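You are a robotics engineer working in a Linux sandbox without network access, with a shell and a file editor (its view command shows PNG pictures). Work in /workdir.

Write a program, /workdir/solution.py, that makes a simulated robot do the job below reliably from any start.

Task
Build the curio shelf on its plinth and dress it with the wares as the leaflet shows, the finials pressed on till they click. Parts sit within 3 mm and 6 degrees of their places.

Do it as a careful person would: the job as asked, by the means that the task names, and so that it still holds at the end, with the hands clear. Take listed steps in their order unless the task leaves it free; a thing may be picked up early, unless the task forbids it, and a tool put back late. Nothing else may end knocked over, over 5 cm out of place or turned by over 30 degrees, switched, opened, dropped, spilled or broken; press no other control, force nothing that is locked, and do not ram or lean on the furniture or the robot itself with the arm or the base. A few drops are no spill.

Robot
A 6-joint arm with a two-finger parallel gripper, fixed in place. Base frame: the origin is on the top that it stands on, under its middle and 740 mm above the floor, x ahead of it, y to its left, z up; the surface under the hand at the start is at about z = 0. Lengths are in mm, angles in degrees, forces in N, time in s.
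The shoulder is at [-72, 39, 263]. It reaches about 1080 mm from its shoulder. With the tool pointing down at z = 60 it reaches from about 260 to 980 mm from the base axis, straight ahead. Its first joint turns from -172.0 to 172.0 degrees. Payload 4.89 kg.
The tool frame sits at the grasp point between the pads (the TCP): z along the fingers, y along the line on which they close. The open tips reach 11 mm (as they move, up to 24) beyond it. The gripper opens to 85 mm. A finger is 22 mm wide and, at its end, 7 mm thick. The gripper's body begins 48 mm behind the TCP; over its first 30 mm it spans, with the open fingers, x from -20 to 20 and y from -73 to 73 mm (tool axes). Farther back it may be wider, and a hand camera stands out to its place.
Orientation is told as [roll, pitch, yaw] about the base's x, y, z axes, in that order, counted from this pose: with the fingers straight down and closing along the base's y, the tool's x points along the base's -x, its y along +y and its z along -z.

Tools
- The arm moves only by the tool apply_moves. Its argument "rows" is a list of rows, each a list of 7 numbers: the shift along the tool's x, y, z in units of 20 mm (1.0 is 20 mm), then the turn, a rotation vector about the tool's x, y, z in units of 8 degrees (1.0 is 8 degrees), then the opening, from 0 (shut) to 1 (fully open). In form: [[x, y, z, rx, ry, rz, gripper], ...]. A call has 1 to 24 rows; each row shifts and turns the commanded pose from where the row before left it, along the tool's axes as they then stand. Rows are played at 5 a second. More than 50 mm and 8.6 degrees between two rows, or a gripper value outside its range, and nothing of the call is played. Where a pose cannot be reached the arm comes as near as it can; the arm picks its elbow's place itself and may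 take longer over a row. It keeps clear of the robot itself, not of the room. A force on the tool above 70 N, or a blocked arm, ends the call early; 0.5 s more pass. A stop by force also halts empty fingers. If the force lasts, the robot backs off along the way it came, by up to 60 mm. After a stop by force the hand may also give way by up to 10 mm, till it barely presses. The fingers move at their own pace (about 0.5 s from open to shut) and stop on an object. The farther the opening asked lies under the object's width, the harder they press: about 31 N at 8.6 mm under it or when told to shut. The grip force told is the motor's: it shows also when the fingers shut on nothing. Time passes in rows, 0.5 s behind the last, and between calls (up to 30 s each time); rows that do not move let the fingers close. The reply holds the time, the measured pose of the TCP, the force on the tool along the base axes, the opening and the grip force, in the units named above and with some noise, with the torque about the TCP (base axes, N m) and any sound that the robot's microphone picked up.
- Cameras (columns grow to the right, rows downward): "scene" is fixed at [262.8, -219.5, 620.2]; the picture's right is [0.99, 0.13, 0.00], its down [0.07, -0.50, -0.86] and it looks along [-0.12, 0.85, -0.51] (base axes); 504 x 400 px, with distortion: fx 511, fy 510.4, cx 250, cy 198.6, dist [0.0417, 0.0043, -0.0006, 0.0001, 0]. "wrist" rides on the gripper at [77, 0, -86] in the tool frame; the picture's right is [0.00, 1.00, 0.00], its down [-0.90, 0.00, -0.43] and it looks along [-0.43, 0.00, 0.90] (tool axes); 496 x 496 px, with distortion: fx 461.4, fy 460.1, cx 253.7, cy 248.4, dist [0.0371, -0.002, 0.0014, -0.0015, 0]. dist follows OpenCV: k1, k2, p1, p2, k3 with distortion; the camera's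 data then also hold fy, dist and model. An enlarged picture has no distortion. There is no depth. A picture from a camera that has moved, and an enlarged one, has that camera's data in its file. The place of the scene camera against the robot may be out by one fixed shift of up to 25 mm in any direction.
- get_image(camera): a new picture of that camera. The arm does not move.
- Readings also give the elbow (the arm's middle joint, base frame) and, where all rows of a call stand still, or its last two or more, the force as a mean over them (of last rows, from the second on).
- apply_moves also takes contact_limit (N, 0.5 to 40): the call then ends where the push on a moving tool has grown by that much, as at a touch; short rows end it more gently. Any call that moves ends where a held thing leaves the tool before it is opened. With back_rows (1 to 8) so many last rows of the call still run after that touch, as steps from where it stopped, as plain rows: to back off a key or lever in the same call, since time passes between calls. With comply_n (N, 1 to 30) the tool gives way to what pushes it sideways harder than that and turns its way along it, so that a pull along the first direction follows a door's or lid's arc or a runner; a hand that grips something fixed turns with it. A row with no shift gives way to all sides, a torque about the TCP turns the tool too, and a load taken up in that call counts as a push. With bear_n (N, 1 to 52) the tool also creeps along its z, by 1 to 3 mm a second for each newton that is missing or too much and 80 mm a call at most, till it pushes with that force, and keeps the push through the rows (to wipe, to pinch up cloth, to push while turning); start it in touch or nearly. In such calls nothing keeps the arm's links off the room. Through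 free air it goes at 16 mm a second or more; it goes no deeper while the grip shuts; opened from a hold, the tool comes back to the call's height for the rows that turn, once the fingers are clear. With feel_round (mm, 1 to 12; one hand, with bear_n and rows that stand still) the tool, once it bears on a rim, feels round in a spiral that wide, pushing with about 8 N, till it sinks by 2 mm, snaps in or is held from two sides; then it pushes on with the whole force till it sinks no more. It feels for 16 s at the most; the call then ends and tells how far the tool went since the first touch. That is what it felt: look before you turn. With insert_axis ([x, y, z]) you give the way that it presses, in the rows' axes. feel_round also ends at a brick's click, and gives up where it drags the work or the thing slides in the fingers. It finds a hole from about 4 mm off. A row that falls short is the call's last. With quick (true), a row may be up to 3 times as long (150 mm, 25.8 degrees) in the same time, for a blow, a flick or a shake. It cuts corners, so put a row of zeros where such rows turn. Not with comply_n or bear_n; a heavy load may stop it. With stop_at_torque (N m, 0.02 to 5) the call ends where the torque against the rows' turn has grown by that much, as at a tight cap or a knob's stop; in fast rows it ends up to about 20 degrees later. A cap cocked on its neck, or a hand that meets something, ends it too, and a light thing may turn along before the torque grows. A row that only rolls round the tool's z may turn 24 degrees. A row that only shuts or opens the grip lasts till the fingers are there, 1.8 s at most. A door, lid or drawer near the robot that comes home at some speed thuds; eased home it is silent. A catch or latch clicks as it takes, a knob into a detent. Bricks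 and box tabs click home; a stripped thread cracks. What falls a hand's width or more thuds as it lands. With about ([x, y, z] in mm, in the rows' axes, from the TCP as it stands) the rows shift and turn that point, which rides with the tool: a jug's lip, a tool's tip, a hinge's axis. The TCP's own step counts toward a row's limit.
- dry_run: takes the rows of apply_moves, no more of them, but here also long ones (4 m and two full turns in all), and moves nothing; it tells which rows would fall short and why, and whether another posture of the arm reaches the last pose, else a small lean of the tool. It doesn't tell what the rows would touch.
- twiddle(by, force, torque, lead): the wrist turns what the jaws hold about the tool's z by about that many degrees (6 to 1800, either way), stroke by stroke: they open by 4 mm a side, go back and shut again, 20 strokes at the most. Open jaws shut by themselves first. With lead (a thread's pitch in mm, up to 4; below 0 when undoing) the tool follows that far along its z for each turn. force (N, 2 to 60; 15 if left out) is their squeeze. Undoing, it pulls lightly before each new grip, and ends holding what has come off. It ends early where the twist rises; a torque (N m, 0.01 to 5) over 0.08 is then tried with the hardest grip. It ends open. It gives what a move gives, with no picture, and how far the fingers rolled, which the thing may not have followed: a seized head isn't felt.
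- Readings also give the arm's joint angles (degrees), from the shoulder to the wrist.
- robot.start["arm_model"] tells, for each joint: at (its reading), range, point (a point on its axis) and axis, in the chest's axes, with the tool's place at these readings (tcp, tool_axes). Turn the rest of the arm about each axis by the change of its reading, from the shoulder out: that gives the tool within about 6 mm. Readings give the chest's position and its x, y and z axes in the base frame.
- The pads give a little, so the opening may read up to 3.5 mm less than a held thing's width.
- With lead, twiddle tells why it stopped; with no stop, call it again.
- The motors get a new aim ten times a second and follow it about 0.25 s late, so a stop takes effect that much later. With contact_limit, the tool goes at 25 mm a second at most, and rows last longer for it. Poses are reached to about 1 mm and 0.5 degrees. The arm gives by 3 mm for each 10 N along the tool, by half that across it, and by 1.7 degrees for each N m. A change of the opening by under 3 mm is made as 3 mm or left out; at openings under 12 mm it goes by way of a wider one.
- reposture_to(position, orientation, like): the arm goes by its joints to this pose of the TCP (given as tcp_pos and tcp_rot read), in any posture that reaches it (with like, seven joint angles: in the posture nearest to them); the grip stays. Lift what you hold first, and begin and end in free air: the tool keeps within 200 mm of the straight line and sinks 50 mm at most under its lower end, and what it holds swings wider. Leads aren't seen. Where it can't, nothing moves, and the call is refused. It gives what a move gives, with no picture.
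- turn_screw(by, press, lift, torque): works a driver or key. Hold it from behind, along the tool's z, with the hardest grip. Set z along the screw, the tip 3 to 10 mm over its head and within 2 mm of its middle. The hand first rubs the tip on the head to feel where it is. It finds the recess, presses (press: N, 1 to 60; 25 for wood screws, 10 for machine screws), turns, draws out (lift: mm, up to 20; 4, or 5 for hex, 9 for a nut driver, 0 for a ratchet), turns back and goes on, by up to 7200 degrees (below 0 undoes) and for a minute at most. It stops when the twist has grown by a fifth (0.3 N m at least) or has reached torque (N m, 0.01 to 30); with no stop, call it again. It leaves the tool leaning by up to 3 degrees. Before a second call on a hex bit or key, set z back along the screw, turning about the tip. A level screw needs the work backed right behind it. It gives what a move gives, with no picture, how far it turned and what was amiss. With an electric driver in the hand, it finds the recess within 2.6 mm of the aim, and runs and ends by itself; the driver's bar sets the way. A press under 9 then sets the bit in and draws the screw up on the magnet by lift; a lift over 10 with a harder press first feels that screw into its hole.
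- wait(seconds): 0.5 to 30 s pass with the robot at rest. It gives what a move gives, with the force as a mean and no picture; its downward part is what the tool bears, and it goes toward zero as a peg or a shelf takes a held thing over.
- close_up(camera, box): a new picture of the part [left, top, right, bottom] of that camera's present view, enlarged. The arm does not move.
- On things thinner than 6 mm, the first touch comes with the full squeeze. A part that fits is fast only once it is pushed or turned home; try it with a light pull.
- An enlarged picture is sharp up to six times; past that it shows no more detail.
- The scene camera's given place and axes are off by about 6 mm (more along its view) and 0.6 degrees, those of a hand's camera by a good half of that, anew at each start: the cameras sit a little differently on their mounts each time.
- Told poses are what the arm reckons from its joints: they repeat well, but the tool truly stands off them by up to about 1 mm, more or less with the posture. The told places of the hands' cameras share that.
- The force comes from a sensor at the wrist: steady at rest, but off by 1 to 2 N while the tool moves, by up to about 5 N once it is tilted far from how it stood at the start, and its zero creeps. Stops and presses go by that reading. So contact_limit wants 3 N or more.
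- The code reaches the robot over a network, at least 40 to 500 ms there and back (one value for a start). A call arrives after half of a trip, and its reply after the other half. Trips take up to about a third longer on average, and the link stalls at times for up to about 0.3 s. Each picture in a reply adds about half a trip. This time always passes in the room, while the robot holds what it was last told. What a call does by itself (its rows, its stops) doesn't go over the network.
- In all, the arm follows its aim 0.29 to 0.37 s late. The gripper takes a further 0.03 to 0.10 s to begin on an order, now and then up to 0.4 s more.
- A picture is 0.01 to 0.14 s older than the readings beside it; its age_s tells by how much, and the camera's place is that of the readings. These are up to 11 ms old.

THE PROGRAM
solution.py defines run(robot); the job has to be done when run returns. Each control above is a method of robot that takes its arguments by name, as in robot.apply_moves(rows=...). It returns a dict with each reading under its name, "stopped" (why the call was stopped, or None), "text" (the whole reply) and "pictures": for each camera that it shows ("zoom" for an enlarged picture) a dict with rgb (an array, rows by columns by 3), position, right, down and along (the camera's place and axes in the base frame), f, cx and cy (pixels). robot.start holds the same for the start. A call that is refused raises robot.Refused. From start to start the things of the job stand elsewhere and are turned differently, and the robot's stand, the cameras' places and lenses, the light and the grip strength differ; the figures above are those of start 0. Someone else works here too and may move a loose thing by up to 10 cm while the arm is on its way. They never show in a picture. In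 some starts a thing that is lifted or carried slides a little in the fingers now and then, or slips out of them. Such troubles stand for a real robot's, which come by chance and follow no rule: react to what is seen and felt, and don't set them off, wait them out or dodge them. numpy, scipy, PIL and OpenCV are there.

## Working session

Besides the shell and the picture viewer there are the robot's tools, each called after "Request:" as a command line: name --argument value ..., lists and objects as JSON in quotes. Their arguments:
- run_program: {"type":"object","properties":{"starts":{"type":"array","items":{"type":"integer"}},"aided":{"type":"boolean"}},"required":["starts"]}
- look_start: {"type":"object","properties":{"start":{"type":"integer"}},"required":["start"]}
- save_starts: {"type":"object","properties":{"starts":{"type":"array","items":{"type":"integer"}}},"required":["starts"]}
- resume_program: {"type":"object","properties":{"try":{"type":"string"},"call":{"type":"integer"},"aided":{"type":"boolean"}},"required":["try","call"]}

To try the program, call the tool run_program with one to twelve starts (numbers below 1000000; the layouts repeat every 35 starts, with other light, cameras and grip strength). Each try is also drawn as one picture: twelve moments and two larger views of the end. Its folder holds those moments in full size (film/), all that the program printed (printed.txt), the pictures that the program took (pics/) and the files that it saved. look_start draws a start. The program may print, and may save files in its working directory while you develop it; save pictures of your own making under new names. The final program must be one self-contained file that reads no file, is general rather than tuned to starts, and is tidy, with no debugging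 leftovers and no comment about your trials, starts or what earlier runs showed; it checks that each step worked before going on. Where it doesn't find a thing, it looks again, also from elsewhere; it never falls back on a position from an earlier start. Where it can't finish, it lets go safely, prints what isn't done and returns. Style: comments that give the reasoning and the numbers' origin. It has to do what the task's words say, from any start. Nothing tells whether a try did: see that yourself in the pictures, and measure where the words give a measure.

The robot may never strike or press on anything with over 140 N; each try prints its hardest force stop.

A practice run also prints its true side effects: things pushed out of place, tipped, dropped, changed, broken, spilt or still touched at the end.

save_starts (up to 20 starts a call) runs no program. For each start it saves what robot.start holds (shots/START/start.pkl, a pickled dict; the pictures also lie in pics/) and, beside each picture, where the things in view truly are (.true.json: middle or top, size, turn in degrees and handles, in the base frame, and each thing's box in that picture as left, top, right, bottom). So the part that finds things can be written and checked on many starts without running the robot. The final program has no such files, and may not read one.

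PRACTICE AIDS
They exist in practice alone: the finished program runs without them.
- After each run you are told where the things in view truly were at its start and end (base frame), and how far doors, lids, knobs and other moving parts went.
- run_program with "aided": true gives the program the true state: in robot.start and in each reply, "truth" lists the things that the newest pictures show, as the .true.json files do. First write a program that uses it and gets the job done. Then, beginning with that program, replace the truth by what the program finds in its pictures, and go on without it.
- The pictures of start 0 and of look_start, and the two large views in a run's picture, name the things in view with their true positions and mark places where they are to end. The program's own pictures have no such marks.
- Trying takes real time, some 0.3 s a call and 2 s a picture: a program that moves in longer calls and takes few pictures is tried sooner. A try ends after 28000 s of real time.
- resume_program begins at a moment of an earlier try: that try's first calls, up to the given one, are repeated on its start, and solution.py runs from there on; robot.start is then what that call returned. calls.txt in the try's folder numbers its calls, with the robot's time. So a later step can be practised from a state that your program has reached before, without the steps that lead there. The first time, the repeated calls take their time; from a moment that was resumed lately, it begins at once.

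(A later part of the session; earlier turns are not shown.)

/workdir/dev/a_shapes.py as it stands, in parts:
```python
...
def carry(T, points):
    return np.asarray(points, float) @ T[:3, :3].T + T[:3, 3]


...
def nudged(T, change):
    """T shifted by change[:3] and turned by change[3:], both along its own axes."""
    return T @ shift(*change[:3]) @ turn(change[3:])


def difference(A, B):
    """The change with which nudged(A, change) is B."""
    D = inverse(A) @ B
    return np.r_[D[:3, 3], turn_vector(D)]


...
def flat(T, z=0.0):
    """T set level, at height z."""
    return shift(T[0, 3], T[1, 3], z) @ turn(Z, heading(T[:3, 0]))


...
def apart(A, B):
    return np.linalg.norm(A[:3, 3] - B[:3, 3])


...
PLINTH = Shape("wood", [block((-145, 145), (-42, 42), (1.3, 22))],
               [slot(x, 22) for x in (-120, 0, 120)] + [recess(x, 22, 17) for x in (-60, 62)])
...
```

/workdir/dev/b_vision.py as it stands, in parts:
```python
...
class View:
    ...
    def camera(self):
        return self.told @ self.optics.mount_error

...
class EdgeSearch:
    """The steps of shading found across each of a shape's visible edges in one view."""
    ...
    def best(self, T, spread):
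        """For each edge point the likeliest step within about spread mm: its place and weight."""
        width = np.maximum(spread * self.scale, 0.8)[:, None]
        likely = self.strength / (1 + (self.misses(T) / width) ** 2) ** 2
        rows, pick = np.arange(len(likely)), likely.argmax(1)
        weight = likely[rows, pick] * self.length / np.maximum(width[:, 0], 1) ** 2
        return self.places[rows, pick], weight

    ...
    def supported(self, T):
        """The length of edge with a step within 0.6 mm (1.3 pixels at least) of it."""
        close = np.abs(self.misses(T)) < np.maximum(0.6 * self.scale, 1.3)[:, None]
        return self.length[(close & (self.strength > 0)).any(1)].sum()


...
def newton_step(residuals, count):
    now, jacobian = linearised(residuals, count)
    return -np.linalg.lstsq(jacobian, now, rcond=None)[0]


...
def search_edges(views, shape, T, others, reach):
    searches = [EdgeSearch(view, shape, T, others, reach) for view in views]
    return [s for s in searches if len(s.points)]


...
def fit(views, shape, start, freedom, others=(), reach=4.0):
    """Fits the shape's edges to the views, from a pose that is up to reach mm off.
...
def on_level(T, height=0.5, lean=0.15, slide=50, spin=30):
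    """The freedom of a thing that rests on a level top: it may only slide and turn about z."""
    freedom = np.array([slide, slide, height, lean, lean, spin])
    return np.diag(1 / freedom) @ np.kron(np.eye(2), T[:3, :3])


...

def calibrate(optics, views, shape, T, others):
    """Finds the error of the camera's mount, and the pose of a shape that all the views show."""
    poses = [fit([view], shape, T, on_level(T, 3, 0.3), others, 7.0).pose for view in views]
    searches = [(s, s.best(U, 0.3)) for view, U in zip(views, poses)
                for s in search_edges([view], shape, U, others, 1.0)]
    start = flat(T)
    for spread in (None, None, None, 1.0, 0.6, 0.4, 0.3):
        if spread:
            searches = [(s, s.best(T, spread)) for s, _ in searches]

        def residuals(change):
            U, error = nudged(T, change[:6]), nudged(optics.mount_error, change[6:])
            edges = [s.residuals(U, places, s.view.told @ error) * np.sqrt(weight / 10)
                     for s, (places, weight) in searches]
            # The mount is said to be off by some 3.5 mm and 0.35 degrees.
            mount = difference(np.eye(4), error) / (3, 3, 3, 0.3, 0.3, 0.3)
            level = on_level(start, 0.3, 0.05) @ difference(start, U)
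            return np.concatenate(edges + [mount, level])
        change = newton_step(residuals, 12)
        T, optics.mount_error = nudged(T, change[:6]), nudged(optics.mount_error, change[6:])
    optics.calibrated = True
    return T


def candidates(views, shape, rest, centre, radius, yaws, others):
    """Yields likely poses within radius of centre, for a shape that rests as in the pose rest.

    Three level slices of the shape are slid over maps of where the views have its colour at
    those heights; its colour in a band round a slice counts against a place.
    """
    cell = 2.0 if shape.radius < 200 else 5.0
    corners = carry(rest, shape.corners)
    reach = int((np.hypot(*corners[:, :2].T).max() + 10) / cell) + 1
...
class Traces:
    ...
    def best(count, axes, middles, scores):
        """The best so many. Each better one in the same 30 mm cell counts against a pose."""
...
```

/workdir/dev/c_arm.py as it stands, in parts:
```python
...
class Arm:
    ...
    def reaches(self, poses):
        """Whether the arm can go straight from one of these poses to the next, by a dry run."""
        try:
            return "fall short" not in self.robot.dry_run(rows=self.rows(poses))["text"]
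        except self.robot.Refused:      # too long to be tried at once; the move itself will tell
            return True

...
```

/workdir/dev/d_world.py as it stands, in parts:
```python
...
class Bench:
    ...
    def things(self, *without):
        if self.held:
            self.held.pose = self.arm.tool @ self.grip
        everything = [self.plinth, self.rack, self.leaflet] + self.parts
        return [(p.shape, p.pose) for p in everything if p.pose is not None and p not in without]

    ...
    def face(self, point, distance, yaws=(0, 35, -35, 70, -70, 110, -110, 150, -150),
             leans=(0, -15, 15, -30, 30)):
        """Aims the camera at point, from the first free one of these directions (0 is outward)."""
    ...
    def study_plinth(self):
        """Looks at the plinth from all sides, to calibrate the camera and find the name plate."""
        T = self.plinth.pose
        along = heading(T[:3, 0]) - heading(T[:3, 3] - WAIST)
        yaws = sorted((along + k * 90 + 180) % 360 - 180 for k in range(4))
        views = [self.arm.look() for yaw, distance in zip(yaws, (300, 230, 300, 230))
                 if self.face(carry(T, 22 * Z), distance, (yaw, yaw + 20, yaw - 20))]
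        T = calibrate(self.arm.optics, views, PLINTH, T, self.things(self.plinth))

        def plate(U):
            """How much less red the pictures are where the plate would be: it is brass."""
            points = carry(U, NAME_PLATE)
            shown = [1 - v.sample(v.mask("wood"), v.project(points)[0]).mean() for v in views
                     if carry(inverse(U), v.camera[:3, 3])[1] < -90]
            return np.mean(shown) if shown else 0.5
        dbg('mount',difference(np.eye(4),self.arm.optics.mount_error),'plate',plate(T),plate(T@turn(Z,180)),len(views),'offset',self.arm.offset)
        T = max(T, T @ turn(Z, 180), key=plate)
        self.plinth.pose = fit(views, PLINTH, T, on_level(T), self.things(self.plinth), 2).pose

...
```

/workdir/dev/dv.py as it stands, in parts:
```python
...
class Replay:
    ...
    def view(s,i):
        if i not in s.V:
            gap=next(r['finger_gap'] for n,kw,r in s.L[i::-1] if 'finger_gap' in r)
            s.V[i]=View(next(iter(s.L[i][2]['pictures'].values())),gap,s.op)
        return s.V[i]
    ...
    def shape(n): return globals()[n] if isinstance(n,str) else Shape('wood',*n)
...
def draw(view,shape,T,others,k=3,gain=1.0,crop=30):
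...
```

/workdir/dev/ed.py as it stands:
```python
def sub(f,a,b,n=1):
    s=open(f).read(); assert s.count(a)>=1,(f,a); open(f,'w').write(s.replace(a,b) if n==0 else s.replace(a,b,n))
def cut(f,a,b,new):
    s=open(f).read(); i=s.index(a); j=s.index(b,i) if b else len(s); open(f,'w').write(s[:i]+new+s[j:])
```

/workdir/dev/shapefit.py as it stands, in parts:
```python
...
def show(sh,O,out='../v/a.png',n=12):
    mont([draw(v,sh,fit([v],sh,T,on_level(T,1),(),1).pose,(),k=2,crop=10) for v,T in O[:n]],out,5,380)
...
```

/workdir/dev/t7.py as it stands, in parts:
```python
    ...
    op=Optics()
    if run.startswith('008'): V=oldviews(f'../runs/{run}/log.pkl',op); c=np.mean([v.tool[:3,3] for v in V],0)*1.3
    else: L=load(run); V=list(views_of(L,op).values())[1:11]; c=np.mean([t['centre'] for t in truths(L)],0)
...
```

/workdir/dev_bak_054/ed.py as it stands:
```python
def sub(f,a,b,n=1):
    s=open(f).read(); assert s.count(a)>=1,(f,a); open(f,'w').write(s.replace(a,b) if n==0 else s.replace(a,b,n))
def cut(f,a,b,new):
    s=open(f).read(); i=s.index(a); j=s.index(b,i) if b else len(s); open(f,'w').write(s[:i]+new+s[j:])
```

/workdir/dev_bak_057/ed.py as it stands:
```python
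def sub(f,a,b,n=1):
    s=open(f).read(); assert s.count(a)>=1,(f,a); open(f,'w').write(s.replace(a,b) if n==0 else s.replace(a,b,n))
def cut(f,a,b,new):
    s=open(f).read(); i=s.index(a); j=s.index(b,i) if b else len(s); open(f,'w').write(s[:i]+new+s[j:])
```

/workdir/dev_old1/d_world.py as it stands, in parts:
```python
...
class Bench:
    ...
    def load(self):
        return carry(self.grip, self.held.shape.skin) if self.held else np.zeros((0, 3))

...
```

```bash
cd /workdir/dev; head -62 ../runs/057_start123/trace.txt | cut -c1-200; echo; grep -h "mount\|find wood\|find print" ../runs/055_start123/trace.txt | cut -c1-200; for r in ../runs/057_*; do echo $(basename $r) $(grep -h "\] find wood\|\] find print" $r/trace.txt | sed 's/.*find //' | tr '\n' ' ') $(grep -h mount $r/trace.txt | cut -c1-100) dry=$(grep -c "dry run" $r/trace.txt); done
```

```text
[25] table [[-120.0, 105.0], [-120.0, -1020.0], [675.0, -1020.0], [675.0, 105.0]] [[-120.0, 0.0], [0.0, -1020.0], [675.0, 0.0], [0.0, 105.0]]
[25] find wood [0.69, 0.64, 0.39]
[25] find print [0.66, 0.52, 0.38]
[25] find wood [0.58, 0.43, 0.38]
[38] mount [ 0.58  2.69 -2.63  0.11  0.15 -0.07] plate 0.50 0.0 4 offset [-0.74  0.27 -0.64]
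[38] find print [0.59, 0.43, 0.24]
[38] find wood [0.59, 0.46, 0.38]
[63] find print [0.53, 0.5, 0.29]
[63] find wood [0.57, 0.48, 0.38]
[66] find top board [ 362. -559.] close [ 363.19 -560.02    0.42] -90.16 0.87 0.97009885 1081.62
[69] find long board [ 252. -821.] close [ 253.02 -823.07    0.23] 96.46 0.99 0.9516644 899.88
[72] find short board [ 369. -806.] close [ 371.11 -806.87    0.35] -125.63 1.00 0.9068615 809.92
[75] find teapot [  82. -750.] close [  83.11 -752.26   -0.14] -21.46 0.94 0.9556139 492.97
[78] find vase [ 286. -319.] close [ 286.44 -320.79    0.29] 1.89 0.70 0.9462959 289.22
[81] find red cup [ 273. -232.] close [ 274.21 -233.56    0.53] 2.10 0.99 0.9540357 314.44
[85] find white cup [ 136. -261.] close [ 143.29 -266.11    0.29] -24.59 0.85 0.99600697 312.59
[88] find blue cup [ 122. -344.] close [ 122.01 -346.8     0.5 ] 0.68 1.00 0.9769662 314.34
[91] find lid [ 365. -918.] close [ 368.22 -922.09   -0.05] 4.37 1.00 1.0 133.17
[94] find left finial [ 525. -918.] close [ 525.88 -922.09    7.41] -170.80 0.98 1.0 75.09
[97] find right finial [ 168. -920.] close [ 169.37 -923.02    7.46] 174.92 1.00 1.0 76.64
[100]  refit short board [ 0.24 -1.77 -0.15  0.02  0.01  0.22] 0.96 0.9459119 611.02
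[100]  refit left finial [ 0.04 -3.01 -0.54 -1.85  0.    0.  ] 1.00 1.0 73.94
[100]  refit lid [-1.81  1.04 -0.09 -0.   -0.    0.02] 0.86 1.0 142.03
[100] == slide left finial [ 526.02 -919.03    7.37] [ 542.31 -909.35   27.53] [-48.18  -8.92   0.  ] [-37.  62. -32.]
[103]  refit left finial [-0.03  1.04  0.4  -0.83 -0.    0.  ] 0.97 1.0 79.13
[115] near left finial [ 490.09 -925.47    7.37] 3
[115]   check plinth 0.00 0.00 0.00 0.00
[115]   anyhow [ 476.27 -932.13    6.74] [-0.59 -0.8  -0.09] 0.46 0.80629855 249.21 True
[115]   anyhow [ 480.03 -929.41    6.7 ] [-0.2   0.01  0.98] 0.53 0.926335 231.05 False
[115]   anyhow [ 486.91 -932.74    6.53] [-0.76  0.64 -0.1 ] 0.44 0.75797343 327.82 True
[115]   anyhow [ 487.03 -932.78   -0.84] [-0.89 -0.09 -0.46] 0.50 0.8813615 335.52 False
[115]   anyhow [ 490.27 -934.48   -5.84] [-0.98  0.21 -0.05] 0.60 0.8036395 285.00 False
[115]   anyhow [ 481.24 -930.57    6.23] [-0.29 -0.25  0.92] 0.56 0.94524133 236.16 False
[115]   anyhow [  320.35 -1091.92    11.5 ] [0. 0. 1.] 0.00 0.00 0.00 True
[115]   anyhow [  323.28 -1087.83     7.5 ] [-1.  0.  0.] 0.00 0.00 0.00 True
[115]   anyhow [  320.65 -1093.34     8.31] [ 0.    0.99 -0.13] 0.00 0.00 0.00 True
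[115]   anyhow [  321.93 -1089.33    13.73] [ 0.4  -0.38  0.84] 0.00 0.00 0.00 True
[115]   anyhow [ 481.1  -932.38    6.22] [ 0.02 -0.03  1.  ] 0.51 0.87303716 222.87 False
[115]   anyhow [  320.35 -1091.92    11.5 ] [0. 0. 1.] 0.00 0.00 0.00 True
[124] close left finial [ 476.27 -932.13    6.74] 3
[124]   anyhow [ 479.09 -930.88    3.77] [-0.58 -0.82 -0.01] 0.54 0.92043966 223.59 True
[124]   anyhow [ 479.41 -929.8     4.05] [-0.59 -0.8  -0.11] 0.31 0.8689579 284.08 True
[124]   anyhow [ 483.18 -930.9     2.48] [-1.   -0.04 -0.07] 0.37 0.9558601 284.08 False
[124]   anyhow [ 478.99 -930.81    3.95] [-0.86  0.51 -0.  ] 0.61 0.94313574 224.01 True
[124]   anyhow [ 476.8  -929.01    7.48] [-0.22  0.69 -0.69] 0.37 0.8841795 346.08 True
[124]   anyhow [ 479.77 -928.39    7.97] [ 0.36  0.5  -0.79] 0.33 0.89755297 321.33 True
[124]   anyhow [ 477.44 -929.33    6.01] [-0.31  0.78 -0.54] 0.39 0.9056655 336.29 True
[124]   anyhow [ 479.96 -931.55    5.14] [ 0.5   0.61 -0.61] 0.29 0.9286346 343.90 False
[124]   anyhow [ 476.26 -927.74    8.08] [-0.6   0.21 -0.77] 0.33 0.84255123 352.13 True
[124]   anyhow [ 485.78 -932.24    7.32] [0.03 0.02 1.  ] 0.31 0.78685683 223.10 False
[124] FOUND left finial [ 478.99 -930.81    3.95] [-0.86  0.51 -0.  ] 0.61
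[124] == left finial put_aside [ 490.29 -928.69    7.52] [ 177.66 -604.9     7.49] [-36.  94.   6.] [-29.  67. -36.]
[127]  refit left finial [-2.19 -4.41  0.03 -2.33  1.41 -0.01] 1.00 1.0 73.16
[130]  refit left finial [ 0.35  0.55 -0.09 -0.17  0.13 -0.  ] 1.00 1.0 73.27
[130]  at grip [ 0.96 -0.22  0.07  0.04  0.11 -0.06]
[131]  gap 22.90 23 [-0.78 -0.57  0.84]
[133]  held [ 1.89  1.6   0.3   0.09 -0.02  2.46] 0.75 1.0 41.67
[137]  held [ 0.05  0.02  0.62 -0.06 -0.24  0.01] 0.83 0.9866667 39.03
[138]  aside [ 0.45  1.42  1.1  -0.16 -0.08  0.31] [-1.1 -0.8  1.9]
[141]  refit left finial [-0.28 -1.63 -0.01 -0.87  0.52  0.  ] 1.00 0.98553884 73.22
[141] == left medium upright put_home [ 402.38 -294.29   18.  ] [  21.22 -452.32   21.85] [23. 85. 12.] [ -4. 114. -99.]
[144]  refit left medium upright [ 0.97  2.44  0.03 -0.11 -0.16  0.21] 0.96 0.99975073 207.69

[25] find wood [0.66, 0.63, 0.4]
[25] find print [0.63, 0.63, 0.53]
[25] find wood [0.58, 0.45, 0.39]
[38] mount [ 2.34  5.07 -1.36  0.13  0.28 -0.05] plate 0.50 0.0 4 offset [-0.74  0.27 -0.64]
057_start109 wood [0.67, 0.66, 0.38] print [0.52, 0.41, 0.21] wood [0.63, 0.44, 0.44] print [0.85, 0.49, 0.3] wood [0.8, 0.53, 0.49] [44] mount [ 1.15 2.46 3.75 -0.11 0.09 0.01] plate 0.50 0.0 4 offset [-0.66 -0.67 -0.39] dry=0
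057_start123 wood [0.69, 0.64, 0.39] print [0.66, 0.52, 0.38] wood [0.58, 0.43, 0.38] print [0.59, 0.43, 0.24] wood [0.59, 0.46, 0.38] print [0.53, 0.5, 0.29] wood [0.57, 0.48, 0.38] [38] mount [ 0.58 2.69 -2.63 0.11 0.15 -0.07] plate 0.50 0.0 4 offset [-0.74 0.27 -0.64] dry=144
057_start130 wood [0.77, 0.75, 0.42] print [0.77, 0.52, 0.34] wood [0.68, 0.46, 0.38] print [0.73, 0.49, 0.34] wood [0.8, 0.5, 0.45] [43] mount [ 1.86 -0.38 -4.38 -0.2 0.01 0.01] plate 1.0 0.0 4 offset [ 0.81 0.59 -0.88] dry=0
057_start131 wood [0.64, 0.62, 0.39] print [0.79, 0.52, 0.32] wood [0.59, 0.47, 0.45] print [0.76, 0.51, 0.31] wood [0.71, 0.48, 0.46] [43] mount [-0.98 -4.54 -3.24 -0.04 -0.37 0.07] plate 0.99965495 0.0031336546 4 offset [-0.46 -1.13 dry=0
057_start132 wood [0.89, 0.87, 0.48] print [0.77, 0.5, 0.38] wood [0.8, 0.49, 0.41] print [0.68, 0.48, 0.31] wood [0.85, 0.51, 0.42] [44] mount [ 0.54 0.62 -2.36 0.02 -0.07 -0.11] plate 1.0 0.0 4 offset [-0.16 1.15 -0.28] dry=26
057_start133 wood [0.76, 0.75, 0.5] print [0.87, 0.54, 0.34] wood [0.76, 0.48, 0.47] print [0.75, 0.54, 0.32] wood [0.84, 0.53, 0.5] [44] mount [ 5.77 1.63 -1.14 0.05 0.09 -0.09] plate 0.0 0.99818003 4 offset [-0.59 0.55 -0.57] dry=18
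057_start134 wood [0.78, 0.77, 0.42] print [0.84, 0.47, 0.15] wood [0.75, 0.51, 0.45] print [0.75, 0.49, 0.42] wood [0.81, 0.53, 0.48] print [0.82, 0.48, 0.39] wood [0.81, 0.55, 0.52] [44] mount [ 1.46 -0.22 -3.2 0.01 0.13 -0.03] plate 0.99980724 0.0 4 offset [-0.67 0.98 -0.46] dry=0
057_start135 wood [0.7, 0.7, 0.38] print [0.67, 0.46, 0.36] wood [0.66, 0.47, 0.45] print [0.62, 0.49, 0.28] wood [0.75, 0.47, 0.45] [44] mount [ 0.61 -3.98 4.3 0.14 0.04 -0.03] plate 0.0 0.9719535 4 offset [-0.41 0.94 -0.25] dry=0
057_start136 wood [0.78, 0.75, 0.42] print [0.69, 0.44, 0.41] wood [0.74, 0.5, 0.46] print [0.68, 0.46, 0.31] wood [0.78, 0.5, 0.49] [43] mount [ 0.86 -0.77 0.35 -0.27 0.09 -0.15] plate 0.98317415 0.0 4 offset [ 0.54 -0.9 -0.56] dry=0
057_start137 wood [0.84, 0.82, 0.51] print [0.86, 0.53, 0.3] wood [0.79, 0.53, 0.46] print [0.8, 0.51, 0.3] wood [0.8, 0.5, 0.44] [44] mount [ 1.37 -2.73 -0.49 -0.04 -0.26 -0.12] plate 0.9811688 0.0 4 offset [-0.16 0.79 -0.07] dry=0
057_start138 wood [0.76, 0.72, 0.41] print [0.77, 0.44, 0.4] wood [0.77, 0.49, 0.45] print [0.8, 0.52, 0.4] wood [0.84, 0.52, 0.48] [44] mount [ 1.61 1.21 -2.28 -0.36 -0.32 0.05] plate 0.9672428 0.011498153 4 offset [ 1.01 0.36 - dry=0
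057_start139 wood [0.56, 0.55, 0.32] print [0.63, 0.45, 0.31] wood [0.53, 0.43, 0.33] print [0.81, 0.46, 0.34] wood [0.69, 0.45, 0.38] [37] mount [-0.78 -4.56 -5.09 -0.18 -0.03 0.09] plate 0.999471 0.0 4 offset [ 1.03 -0.62 -0.27] dry=0
```

```bash
cd /workdir/dev; cat dv.py; sed -n 283,326p b_vision.py
```

```text
"""offline helpers"""
import pickle,time,sys,os,traceback
HERE=os.path.dirname(os.path.abspath(__file__))
for f in ('a_shapes.py','b_vision.py','c_arm.py','d_world.py','e_job.py'):
    if os.path.exists(f'{HERE}/{f}'): exec(compile(open(f'{HERE}/{f}').read(),f,'exec'))
from mont import mont
np.set_printoptions(precision=2,suppress=True,linewidth=200)
def told(r): return pose(r['tcp_pos'],Rotation.from_euler('xyz',r['tcp_rot'],degrees=True).as_matrix()@np.diag([-1.,1,-1]))
def oldviews(path,optics):
    return [View(p,r['finger_gap'],optics) for n,p,r,t in pickle.load(open(path,'rb')) if p is not None and n not in('grip','arm')]
def overlay(view,items,k=2,crop=None):
    im=cv2.resize(view.rgb[...,::-1].copy(),None,fx=k,fy=k,interpolation=cv2.INTER_CUBIC)
    allp=[]
    for j,(shape,T) in enumerate(items):
        idx,o=visible_edges(view,shape,T,[it for i,it in enumerate(items) if i!=j])
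        if not len(idx): continue
        px=(view.project(carry(T,shape.point[idx]))[0]+.5)*k-.5
        if j==0: allp=px
        for p,oo in zip(px,o): cv2.circle(im,(int(p[0]*8),int(p[1]*8)),8,(0,255,0) if oo else (255,255,0),-1,cv2.LINE_AA,3)
    c,_=cv2.findContours(cv2.resize(view.fingers,None,fx=k,fy=k),0,1); cv2.drawContours(im,c,-1,(255,0,255),1)
    if crop and len(allp):
        m=(allp.min(0)+allp.max(0))/2; h=(allp.max(0)-allp.min(0)).max()/2+crop
        x0,y0=np.maximum(m-h,0).astype(int); im=im[y0:int(m[1]+h),x0:int(m[0]+h)]
    return im
def load(run):
    """log entries with rgb put back"""
    import glob
    d=glob.glob(f'/workdir/runs/{run}')[-1]; L=pickle.load(open(d+'/log.pkl','rb'))
    fs=sorted(glob.glob(d+'/pics/*.png'),key=lambda f:(int(os.path.basename(f).split('_')[0]),f))
    ps=[p for n,kw,r in L for k,p in sorted(r['pictures'].items())]
    if len(fs)!=len(ps): print('pictures',len(fs),len(ps))
    for f,p in zip(fs,ps): p['rgb']=cv2.imread(f)[...,::-1].copy()
    return L
def views_of(L,optics):
    V={}; gap=85
    for i,(n,kw,r) in enumerate(L):
        gap=r.get('finger_gap',gap)
        if i:
            for p in r['pictures'].values():
                if 'rgb' in p: V[i]=View(p,gap,optics)
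    return V
def truths(L):
    tr={}
    for n,kw,r in L:
        for th in r.get('truth') or []: tr[(th['name'],tuple(th['centre']))]=th
    return list(tr.values())
def dbg(*a): print(*['%.2f'%x if isinstance(x,float) else x for x in a])

def dbgfit(*a): pass
def rundir(run):
    import glob
    return glob.glob(f'/workdir/runs/{run}*')[-1]
class Replay:
    def __init__(s,run):
        s.d=rundir(run); s.L=load(os.path.basename(s.d)); s.F=pickle.load(open(s.d+'/fits.pkl','rb')); s.op=Optics(); s.op.calibrated=True; s.V={}
        s.op.mount_error=s.F[-1]['mount']; s.op.table=s.F[-1]['table']
    def view(s,i):
        if i not in s.V:
            gap=next(r['finger_gap'] for n,kw,r in s.L[i::-1] if 'finger_gap' in r)
            s.V[i]=View(next(iter(s.L[i][2]['pictures'].values())),gap,s.op)
        return s.V[i]
    @staticmethod
    def shape(n): return globals()[n] if isinstance(n,str) else Shape('wood',*n)
    def fits(s,lo,hi=None):
        return [dict(f,name=f['shape'] if isinstance(f['shape'],str) else 'frame',shape=s.shape(f['shape']),others=[(s.shape(n),U) for n,U in f['others']],views=[s.view(i) for i in f['calls']]) for f in s.F if lo<=f['call']<=(hi or lo)]
def draw(view,shape,T,others,k=3,gain=1.0,crop=30):
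    im=cv2.resize(view.rgb[...,::-1].copy(),None,fx=k,fy=k,interpolation=cv2.INTER_CUBIC); im=np.clip(im*gain,0,255).astype(np.uint8)
    s=EdgeSearch(view,shape,T,others,1.0)
    if len(s.points):
        ok=((np.abs(s.misses(T))<np.maximum(0.6*s.scale,1.3)[:,None])&(s.strength>0)).any(1); px=(s.pixels+.5)*k-.5
        for p,o in zip(px,ok): cv2.circle(im,(int(p[0]*8),int(p[1]*8)),10,(0,255,0) if o else (255,0,255),-1,cv2.LINE_AA,3)
        m=(px.min(0)+px.max(0))/2; h=(px.max(0)-px.min(0)).max()/2+crop*k
        x0,y0=np.maximum(m-h,0).astype(int); im=im[y0:int(m[1]+h),x0:int(m[0]+h)]
    return im

_w=open(HERE+'/wrap.py').read(); exec(_w[_w.index('def restore'):_w.index('SNAPS=[]')])
def dbgsnap(job): pass
class FakeArm:
    def __init__(s): s.robot=s; s.start={'pictures':{'scene':dict(position=[0,0,900.],along=[1,0,-1.])}}; s.optics=Optics()
    def reaches(s,poses): return True
def job_at(run,i=-1):
    S=pickle.load(open(rundir(run)+'/snaps.pkl','rb'))[i]; j=Job(FakeArm()); restore(j,S); return j
        near = np.exp(-0.5 * ((s.places[every, None] - s.offsets[:, None]) / width) ** 2)
        evidence = (near * np.minimum(s.strength[every, None], 0.8)).max(2)
        evidence *= s.length[every, None] * every.step
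        columns = (grid @ (rate[every] @ ways).T - s.offsets[0]).round().astype(int)
        score += evidence[np.arange(len(evidence)), columns.clip(0, len(s.offsets) - 1)].sum(1)
    return nudged(start, ways @ grid[score.argmax()]), spacing


def search_edges(views, shape, T, others, reach):
    searches = [EdgeSearch(view, shape, T, others, reach) for view in views]
    return [s for s in searches if len(s.points)]


def colour_fill(views, shape, T, others=()):
    """The share of the shape's body, as far as it is in sight, that has its colour."""
    right = total = 0.0
    points = carry(T, shape.core)
    for view in views:
        pixels = view.project(points)[0]
        seen = view.sample(view.usable, pixels)
        for other, U in others:
            eye = carry(inverse(U), view.camera[:3, 3])
            seen *= ~other.hides(carry(inverse(U), points), eye, 0)
        right += view.sample(view.body(shape), pixels) @ seen
        total += seen.sum()
    return (right + 1) / (total + 1)


def fit(views, shape, start, freedom, others=(), reach=4.0):
    """Fits the shape's edges to the views, from a pose that is up to reach mm off.

    freedom tells how far the pose may stray from start along and about its own axes, as six
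    standard deviations or as a 6 x 6 matrix that whitens the change. others are (shape, pose)
    pairs that may hide it.
    """
    whiten = np.diag(1 / np.asarray(freedom, float)) if np.ndim(freedom) == 1 else freedom
    searches = search_edges(views, shape, start, others, 1.2 * reach)
    if not searches:
        return Fit(start, 0.0, 0.0, 0.0)
    T, spacing = coarse_fit(searches, start, whiten, reach)
    for spreads in ([2 * spacing, 1.3 * spacing], [0.5, 0.3, 0.2]):
        searches = search_edges(views, shape, T, others, 1.5 * spreads[0] + 0.5)
        if not searches:
            return Fit(start, 0.0, 0.0, 0.0)
```

```bash
cd /workdir/dev; cat > t79.py <<'E'
"""calibration check: t79.py RUN... """
from dv import *
import glob,re
def cal_inputs(run):
    R=Replay(run); tr=open(R.d+'/trace.txt').read(); c1=int(re.findall(r'\[(\d+)\] mount',tr)[0])
    F=[f for f in R.F if f['call']==c1 and f['shape']=='PLINTH' and len(f['calls'])==1]
    me=R.op.mount_error; R.op.calibrated=False; R.op.mount_error=np.eye(4)
    views=[R.view(f['calls'][0]) for f in F]
    return R,views,F[0]['start'],[(R.shape(n),U) for n,U in F[0]['others']],me
if __name__=='__main__':
    R,views,T,others,me=cal_inputs(sys.argv[1])
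    for v in views:
        f=fit([v],PLINTH,T,on_level(T,3,.3),others,7.); print(v.call,carry(inverse(T),v.camera[:3,3]),difference(T,f.pose),'%.2f %.0f'%(f.support,f.seen))
    U=calibrate(R.op,views,PLINTH,T,others); print(difference(np.eye(4),R.op.mount_error),U[:3,3])
    ims=[]
    for v in views:
        s=EdgeSearch(v,PLINTH,U,others,1.); print('%.2f'%(s.supported(U)/s.length.sum())); ims.append(draw(v,PLINTH,U,others,2,crop=400))
    cv2.imwrite('../v/a.png',np.vstack([np.hstack([cv2.resize(i,(700,700)) for i in ims[k:k+2]]) for k in (0,2)]))
E
OMP_NUM_THREADS=1 python3 t79.py 055_start123; OMP_NUM_THREADS=1 python3 t79.py 057_start123
```

```text
Traceback (most recent call last):
  File "/workdir/dev/t79.py", line 13, in <module>
    f=fit([v],PLINTH,T,on_level(T,3,.3),others,7.); print(v.call,carry(inverse(T),v.camera[:3,3]),difference(T,f.pose),'%.2f %.0f'%(f.support,f.seen))
                                                          ^^^^^^
AttributeError: 'View' object has no attribute 'call'
Traceback (most recent call last):
  File "/workdir/dev/t79.py", line 13, in <module>
    f=fit([v],PLINTH,T,on_level(T,3,.3),others,7.); print(v.call,carry(inverse(T),v.camera[:3,3]),difference(T,f.pose),'%.2f %.0f'%(f.support,f.seen))
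                                                          ^^^^^^
AttributeError: 'View' object has no attribute 'call'
```

View /workdir/v/a.png

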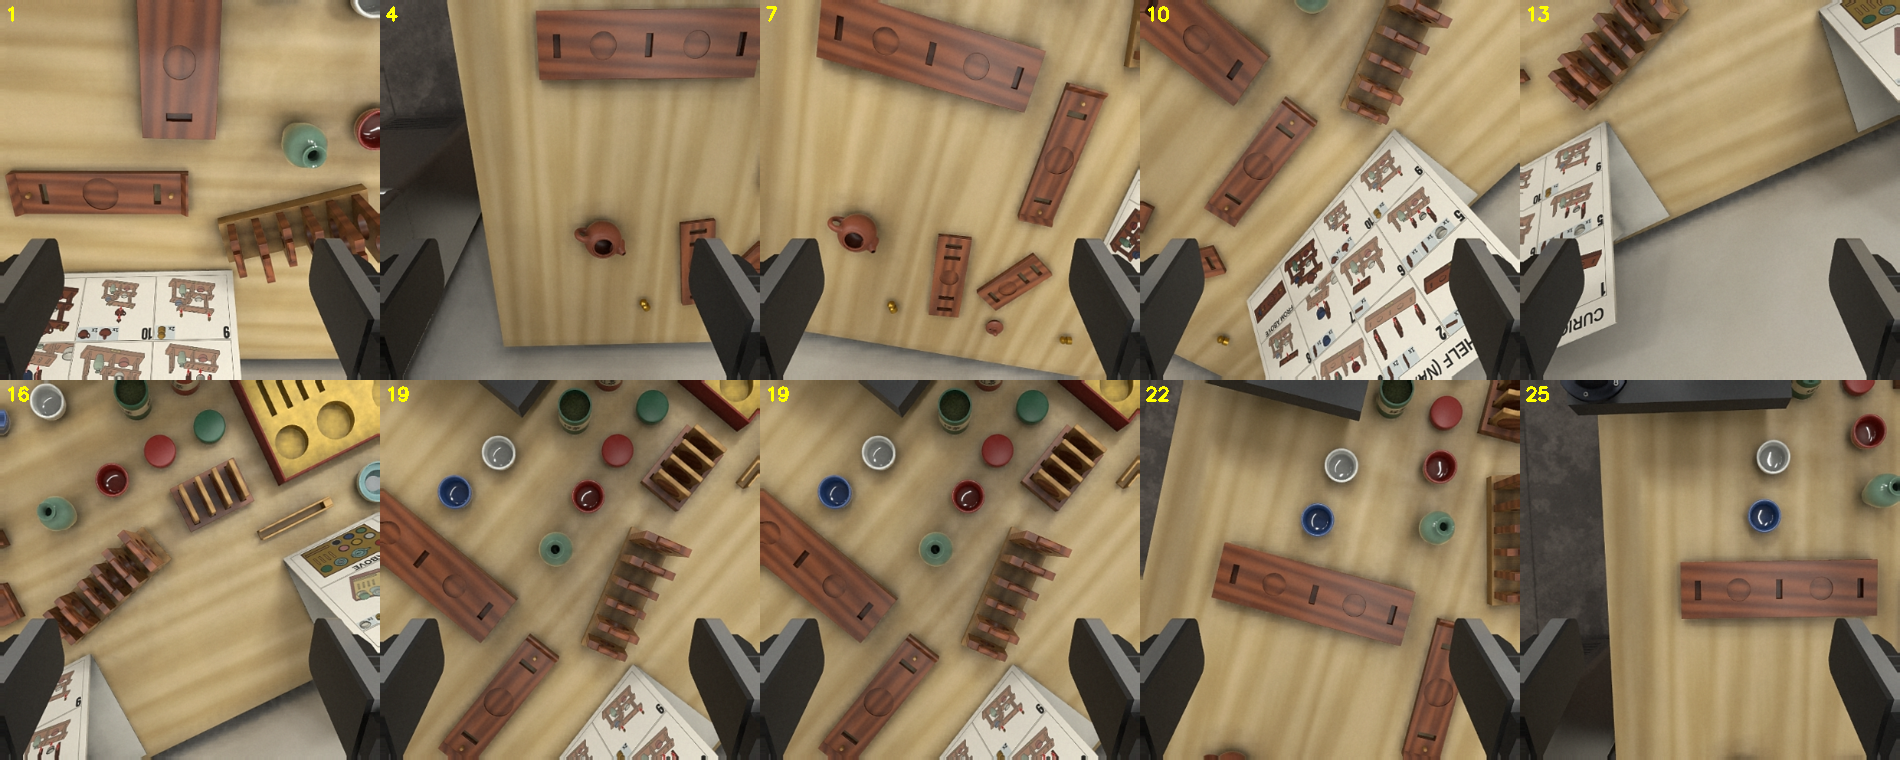

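```bash
cd /workdir/dev; sed -i 's/print(v.call,/print(/' t79.py; OMP_NUM_THREADS=1 python3 t79.py 055_start123; OMP_NUM_THREADS=1 python3 t79.py 057_start123
```

```text
[128.89  -0.16 292.31] [ 1.5  -0.3  -3.22 -0.    0.15  0.39] 0.62 1030
[  0.22  98.87 230.72] [ 2.82 -0.25 -2.39  0.07  0.16  0.29] 0.97 1023
[-128.91   -0.    293.2 ] [ 2.07 -8.03 -2.83 -0.03  0.04  0.18] 0.94 1039
[ 35.01 -92.52 230.37] [ 1.99 -6.57 -2.82 -0.13 -0.01  0.35] 0.66 1064
[ 2.34  5.07 -1.36  0.13  0.28 -0.05] [ 143.54 -457.25   -0.04]
0.77
0.87
0.94
0.84
[129.13   0.47 293.  ] [ 1.35 -0.81 -3.12  0.    0.1  -0.07] 0.60 1030
[ -0.08  98.99 229.9 ] [ 2.78 -0.9  -2.25  0.05  0.16 -0.18] 0.96 1019
[-128.91   -0.13  292.7 ] [ 1.88 -8.57 -2.67 -0.03 -0.01 -0.3 ] 0.95 1033
[ 33.29 -92.68 231.2 ] [ 1.87 -2.84 -2.38  0.01 -0.01 -0.06] 0.30 1058
[ 0.58  2.69 -2.63  0.11  0.15 -0.07] [ 141.1  -454.66   -0.03]
0.58
0.84
0.29
0.29
```

View /workdir/v/a.png

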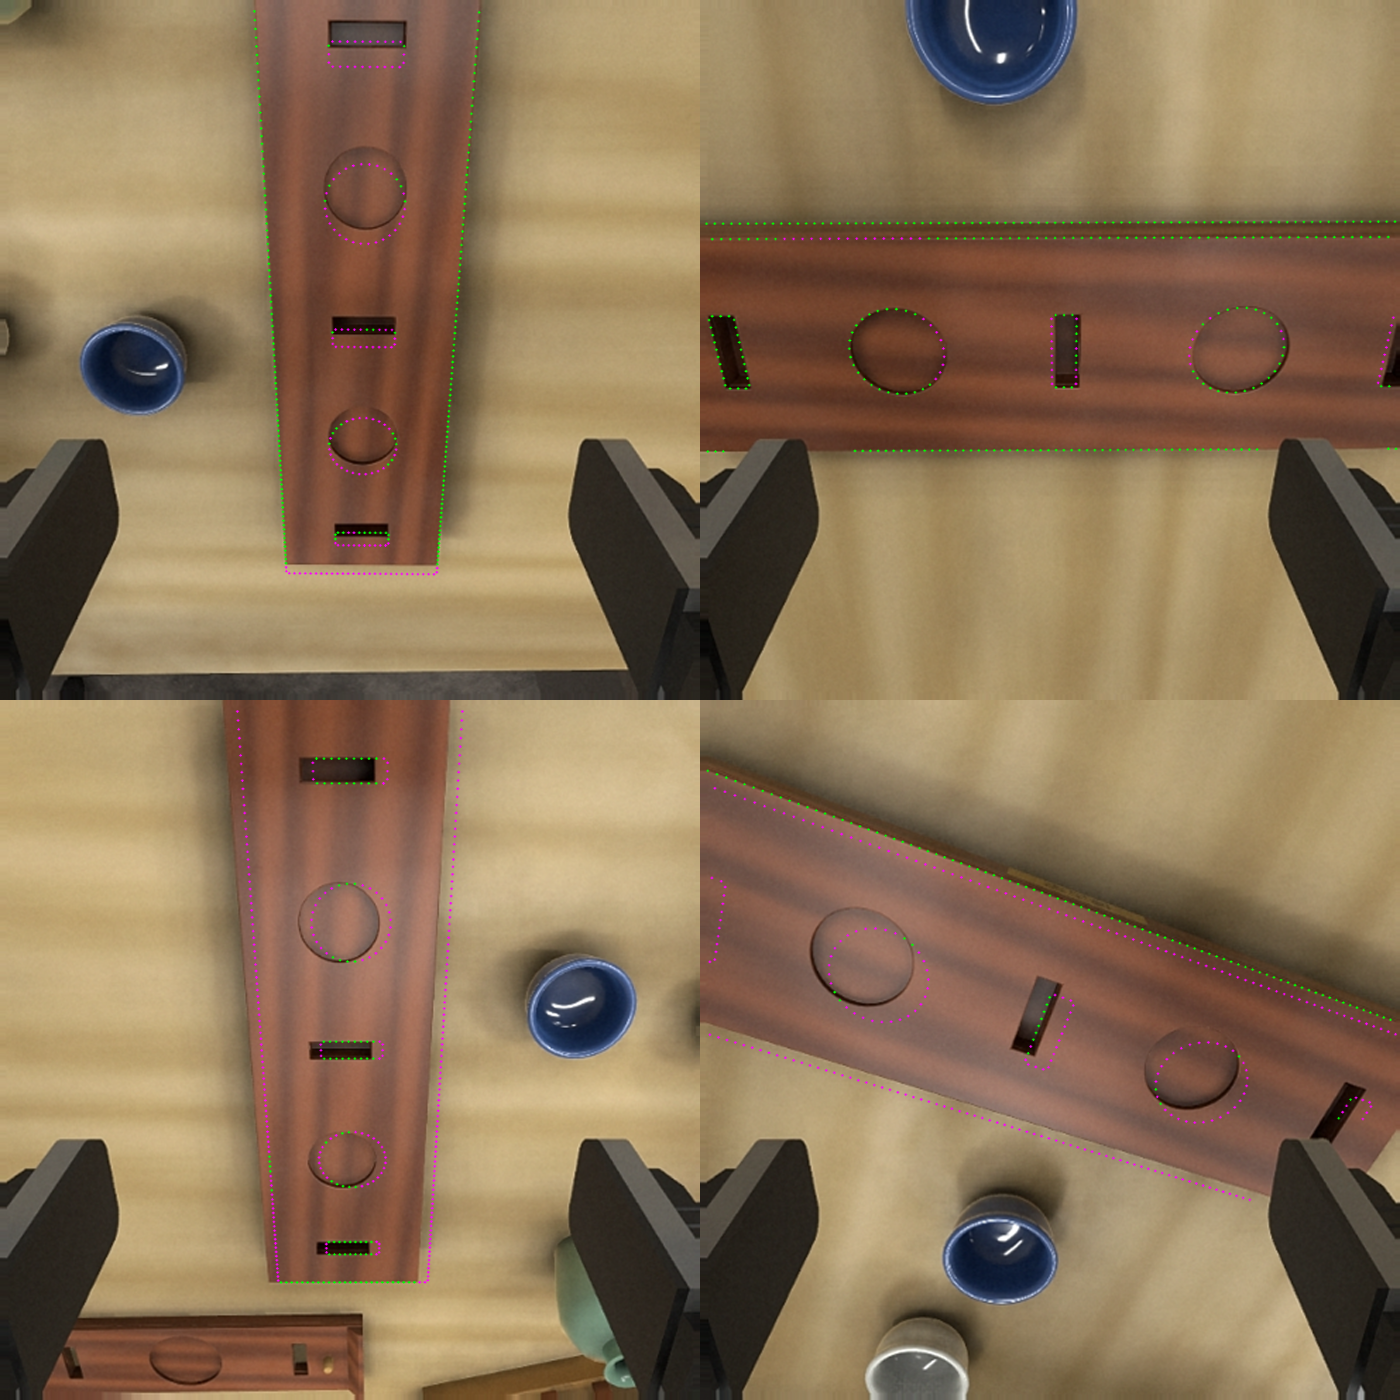

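```bash
cd /workdir/dev; python3 - <<'E'
from ed import *
f='b_vision.py'
cut(f,'def calibrate(optics','def candidates(','''def calibrate(optics, views, shape, T, others, reach):
    """Finds the error of the camera's mount, and the pose of a shape that all the views show.

    In each view the shape may seem to lie up to reach mm off the pose T.
    """
    poses = [fit([view], shape, T, on_level(T, 3, 0.3), others, reach).pose for view in views]
    searches = [(s, s.best(U, 0.3)) for view, U in zip(views, poses)
                for s in search_edges([view], shape, U, others, 1.0)]
    start = flat(T)
    for spread in (None, None, None, 1.0, 0.6, 0.4, 0.3):
        if spread:
            searches = [(s, s.best(T, spread)) for s, _ in searches]

        def residuals(change):
            U, error = nudged(T, change[:6]), nudged(optics.mount_error, change[6:])
            edges = [s.residuals(U, places, s.view.told @ error) * np.sqrt(weight / 10)
                     for s, (places, weight) in searches]
            # The mount is said to be off by some 3.5 mm and 0.35 degrees.
            mount = difference(np.eye(4), error) / (3, 3, 3, 0.3, 0.3, 0.3)
            level = on_level(start, 0.3, 0.05) @ difference(start, U)
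            return np.concatenate(edges + [mount, level])
        change = newton_step(residuals, 12)
        T, optics.mount_error = nudged(T, change[:6]), nudged(optics.mount_error, change[6:])
    optics.calibrated = True
    return T


''')
E
cat > t80.py <<'E'
from t79 import *
for d in sorted(sum((glob.glob(f'/workdir/runs/{a}*') for a in sys.argv[1:]),[])):
    run=os.path.basename(d); R,views,T,others,me=cal_inputs(run)
    def sup(U): return ' '.join('%.2f'%(s.supported(U)/s.length.sum()) for s in search_edges(views,PLINTH,U,others,1.))
    out=[run[:3],run[-3:],str(difference(np.eye(4),me)[:3])]
    for reach in (18,8):
        T=calibrate(R.op,views,PLINTH,T,others,reach); out+=['|',str(difference(np.eye(4),R.op.mount_error)[:3]),sup(T)]
    print(*out,flush=True)
E
(OMP_NUM_THREADS=1 python3 t80.py 049 054 > /tmp/a.txt 2>&1 &  OMP_NUM_THREADS=1 python3 t80.py 055 057 > /tmp/b.txt 2>&1; wait); cat /tmp/a.txt /tmp/b.txt
```

```text
049 100 [-1.67 -0.06  2.57] | [-1.67 -0.05  2.57] 0.98 0.95 0.90 0.93 | [-1.67 -0.07  2.58] 0.98 0.95 0.90 0.93
049 101 [ 4.46 -4.1   5.03] | [ 4.44 -4.01  5.01] 0.97 0.99 0.94 0.88 | [ 4.44 -4.04  5.01] 0.97 0.99 0.94 0.87
049 102 [ 2.54 -1.66 -2.52] | [ 2.54 -1.66 -2.52] 0.93 0.95 0.96 0.96 | [ 2.54 -1.64 -2.53] 0.93 0.95 0.96 0.96
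049 103 [-1.98 -0.08  3.62] | [-2.01 -0.05  3.61] 0.98 0.83 0.91 0.89 | [-2.02 -0.01  3.61] 0.98 0.83 0.91 0.89
049 104 [ 1.31 -1.37  2.72] | [ 1.32 -1.36  2.71] 0.93 0.96 0.94 0.88 | [ 1.29 -1.44  2.72] 0.93 0.96 0.94 0.88
049 105 [ 4.43 -5.07  0.29] | [ 4.43 -5.24  0.35] 0.91 0.87 0.86 0.84 | [ 4.43 -5.25  0.35] 0.91 0.87 0.86 0.84
049 106 [ 0.6  -0.02  1.27] | [ 0.6  -0.02  1.27] 0.95 0.91 0.95 0.86 | [ 0.6  -0.02  1.27] 0.94 0.91 0.95 0.86
049 107 [-1.79 -2.15  0.34] | [-1.79 -2.15  0.34] 0.94 0.90 0.89 0.73 | [-1.8  -2.17  0.36] 0.93 0.90 0.88 0.73
054 108 [ 1.93  0.59 -1.17] | [ 1.93  0.58 -1.17] 0.94 0.96 0.95 0.95 | [ 1.93  0.6  -1.18] 0.94 0.96 0.95 0.95
054 109 [1.47 2.14 3.7 ] | [1.47 2.14 3.69] 0.97 0.93 0.96 0.87 | [1.47 2.14 3.7 ] 0.97 0.92 0.96 0.87
054 110 [ 2.38 -0.01  3.83] | [ 2.39 -0.01  3.83] 0.93 0.95 0.88 0.85 | [ 2.38 -0.03  3.83] 0.93 0.95 0.88 0.86
054 111 [-0.63 -0.6   4.05] | [-0.66 -0.59  4.05] 0.93 0.97 0.91 0.85 | [-0.71 -0.65  4.17] 0.93 0.97 0.90 0.83
054 112 [ 1.37 -2.7  -7.22] | [ 1.38 -2.7  -7.23] 0.95 0.96 0.90 0.89 | [ 1.48 -2.68 -7.24] 0.95 0.96 0.90 0.90
054 113 [-2.08 -1.29 -1.32] | [-2.08 -1.3  -1.32] 0.97 0.98 0.93 0.97 | [-2.08 -1.33 -1.32] 0.97 0.98 0.93 0.97
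054 114 [2.33 2.52 1.24] | [2.33 2.53 1.24] 0.98 0.97 0.97 0.96 | [2.34 2.54 1.24] 0.98 0.97 0.97 0.96
054 115 [ 0.2  -3.7  -7.33] | [ 0.2  -3.75 -7.26] 0.95 0.94 0.95 0.88 | [ 0.27 -3.74 -7.28] 0.95 0.94 0.96 0.88
054 116 [-3.18 -1.1  -0.44] | [-3.18 -1.1  -0.44] 0.99 0.98 0.96 0.95 | [-3.19 -1.11 -0.44] 0.99 0.98 0.96 0.95
054 117 [-3.    2.62 -6.23] | [-3.03  2.32 -6.24] 0.98 0.99 0.97 0.98 | [-3.06  2.3  -6.25] 0.98 0.99 0.97 0.97
054 118 [ 0.02 -0.34 -4.13] | [ 0.02 -0.34 -4.13] 0.97 0.97 0.92 0.94 | [ 0.02 -0.36 -4.14] 0.97 0.97 0.92 0.94
054 119 [-1.41  0.75  1.38] | [-1.41  0.75  1.38] 0.89 0.98 0.87 0.96 | [-1.41  0.75  1.38] 0.89 0.98 0.87 0.96
055 114 [2.51 2.63 1.28] | [2.51 2.63 1.28] 0.97 0.98 0.97 0.96 | [2.52 2.64 1.28] 0.97 0.98 0.97 0.96
055 116 [-3.19 -1.12 -0.47] | [-3.2  -1.13 -0.47] 0.99 0.96 0.91 0.95 | [-3.2  -1.13 -0.46] 0.99 0.96 0.91 0.95
055 120 [ 2.01 -2.29 -2.17] | [ 2.01 -2.28 -2.17] 0.97 0.98 0.94 0.90 | [ 2.   -2.34 -2.17] 0.97 0.98 0.94 0.90
055 121 [1.47 0.69 7.02] | [1.46 0.71 7.01] 0.95 0.96 0.99 0.95 | [1.42 0.7  7.04] 0.95 0.95 0.99 0.95
055 122 [-2.76  3.34 -3.33] | [-2.75  3.25 -3.33] 0.92 0.89 0.91 0.82 | [-2.74  3.27 -3.34] 0.92 0.89 0.91 0.82
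055 123 [ 2.34  5.07 -1.36] | [ 2.49  3.61 -0.4 ] 0.97 0.97 0.95 0.91 | [ 2.49  3.6  -0.4 ] 0.97 0.97 0.95 0.91
055 124 [ 3.29 -1.54 -7.95] | [ 3.45 -1.47 -7.99] 0.98 0.95 0.98 0.94 | [ 3.45 -1.47 -8.  ] 0.98 0.95 0.98 0.94
055 125 [ 0.77 -0.24  5.44] | [ 1.04 -0.24  5.46] 0.97 0.94 0.93 0.97 | [ 1.02 -0.25  5.47] 0.97 0.94 0.93 0.97
055 126 [ 2.12 -2.03  3.02] | [ 2.14 -2.02  3.02] 0.97 0.99 0.96 0.92 | [ 2.11 -2.05  3.04] 0.97 0.99 0.96 0.92
055 127 [-1.14  1.14 -1.53] | [-1.13  1.14 -1.53] 0.96 0.95 0.87 0.94 | [-1.13  1.15 -1.54] 0.96 0.95 0.87 0.94
055 128 [2.45 1.58 0.6 ] | [2.45 1.58 0.6 ] 0.96 0.94 0.97 0.94 | [2.45 1.58 0.6 ] 0.96 0.94 0.97 0.94
055 129 [1.58 1.48 1.87] | [1.58 1.49 1.87] 0.98 0.95 0.88 0.96 | [1.58 1.44 1.87] 0.98 0.95 0.88 0.96
057 109 [1.15 2.46 3.75] | [1.15 2.45 3.75] 0.95 0.95 0.98 0.85 | [1.14 2.45 3.77] 0.95 0.95 0.98 0.85
057 123 [ 0.58  2.69 -2.63] | [ 2.44  3.54 -0.43] 0.96 0.95 0.98 0.91 | [ 2.46  3.53 -0.44] 0.96 0.95 0.98 0.91
057 130 [ 1.86 -0.38 -4.38] | [ 1.88 -0.39 -4.38] 0.92 0.97 0.89 0.93 | [ 1.88 -0.41 -4.39] 0.92 0.96 0.89 0.93
057 131 [-0.98 -4.54 -3.24] | [-1.   -4.57 -3.28] 0.96 0.96 0.94 0.97 | [-1.   -4.57 -3.28] 0.96 0.96 0.94 0.97
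057 132 [ 0.54  0.62 -2.36] | [ 0.54  0.61 -2.36] 0.97 0.96 0.87 0.94 | [ 0.63  0.67 -2.4 ] 0.97 0.97 0.87 0.95
057 133 [ 5.77  1.63 -1.14] | [ 5.7   1.91 -1.12] 0.90 0.89 0.92 0.83 | [ 5.71  1.93 -1.13] 0.90 0.89 0.92 0.83
057 134 [ 1.46 -0.22 -3.2 ] | [ 1.47 -0.22 -3.2 ] 0.91 0.96 0.95 0.96 | [ 1.48 -0.22 -3.2 ] 0.91 0.96 0.95 0.96
057 135 [ 0.61 -3.98  4.3 ] | [-0.14 -4.69  6.17] 0.91 0.89 0.83 0.82 | [-0.14 -4.62  6.19] 0.91 0.89 0.83 0.82
057 136 [ 0.86 -0.77  0.35] | [ 0.86 -0.76  0.35] 0.96 0.98 0.93 0.87 | [ 0.84 -0.82  0.36] 0.96 0.98 0.93 0.87
057 137 [ 1.37 -2.73 -0.49] | [ 1.37 -2.73 -0.48] 0.94 0.97 0.96 0.99 | [ 1.38 -2.73 -0.48] 0.94 0.97 0.96 0.99
057 138 [ 1.61  1.21 -2.28] | [ 1.61  1.22 -2.28] 0.98 0.95 0.90 0.97 | [ 1.61  1.17 -2.28] 0.98 0.95 0.90 0.97
057 139 [-0.78 -4.56 -5.09] | [-0.78 -4.57 -5.09] 0.95 0.97 0.95 0.88 | [-0.79 -4.58 -5.09] 0.95 0.97 0.95 0.89
```

```bash
cd /workdir/dev; python3 - <<'E'
from ed import *
f='d_world.py'
sub(f,'''        T = calibrate(self.arm.optics, views, PLINTH, T, self.things(self.plinth))
''','''        # A mount that is 8 mm off sets views from opposite sides 16 mm apart.
        for reach in (20, 8):
            T = calibrate(self.arm.optics, views, PLINTH, T, self.things(self.plinth), reach)
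''')
sub(f,'''                 if self.face(carry(T, 22 * Z), distance, (yaw, yaw + 20, yaw - 20))]''','''                 if self.face(carry(T, 22 * Z), distance, (yaw, yaw + 20, yaw - 20), (0, -15, -30))]''')
sub(f,'[1] < -90]','[1] < -85]')
import pickle,collections,re
for run in ('057_start132','057_start123','057_start133'):
    L=pickle.load(open(f'../runs/{run}/log.pkl','rb'))
    c=collections.OrderedDict()
    for i,(n,k,r) in enumerate(L):
        if n=='dry_run' and 'fall short' in r['text']:
            c.setdefault(re.sub(r'[-\d.]+','#',r['text'])[:260],[]).append((i,len(k['rows']),r['text']))
    print(run)
    for k,v in c.items(): print(len(v),v[0][0],v[0][1],v[0][2][:520]); print()
E
```

```text
057_start132
24 307 10 would fall short: row 10 (row 10: the arm would meet the robot's body; short by 7.0 mm and 0.0 degrees; no clear posture reaches the last pose from here)

1 352 8 would fall short: row 1, 2, 3, 4, 5 (row 1: the arm would meet the robot's body; short by 193.0 mm and 0.0 degrees; another posture of the arm reaches the last pose)

1 353 9 would fall short: row 1, 2, 3, 4 (row 1: the arm would meet the robot's body; short by 142.0 mm and 0.0 degrees; another posture of the arm reaches the last pose)

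057_start123
48 523 8 would fall short: row 6, 7, 8 (row 6: the arm would meet the robot's body; short by 28.0 mm and 14.0 degrees; another posture of the arm reaches the last pose)

48 539 6 would fall short: row 5, 6 (row 5: the arm would meet the robot's body; short by 19.0 mm and 9.0 degrees; another posture of the arm reaches the last pose)

48 555 10 would fall short: row 7, 8, 9, 10 (row 7: the arm would meet the robot's body; short by 17.0 mm and 9.0 degrees; no clear posture reaches the last pose from here; it does with the tool turned by [-8.0, 13.0, 0.0] degrees about the base axes)

057_start133
16 57 8 would fall short: row 7, 8 (row 7: the arm would meet the robot's body; short by 4.0 mm and 0.0 degrees; no clear posture reaches the last pose from here; it does with the tool turned by [-14.0, -3.0, -4.0] degrees about the base axes)

2 233 9 would fall short: row 1 (row 1: the arm would meet the robot's body; short by 6.0 mm and 0.0 degrees; another posture of the arm reaches the last pose)
```

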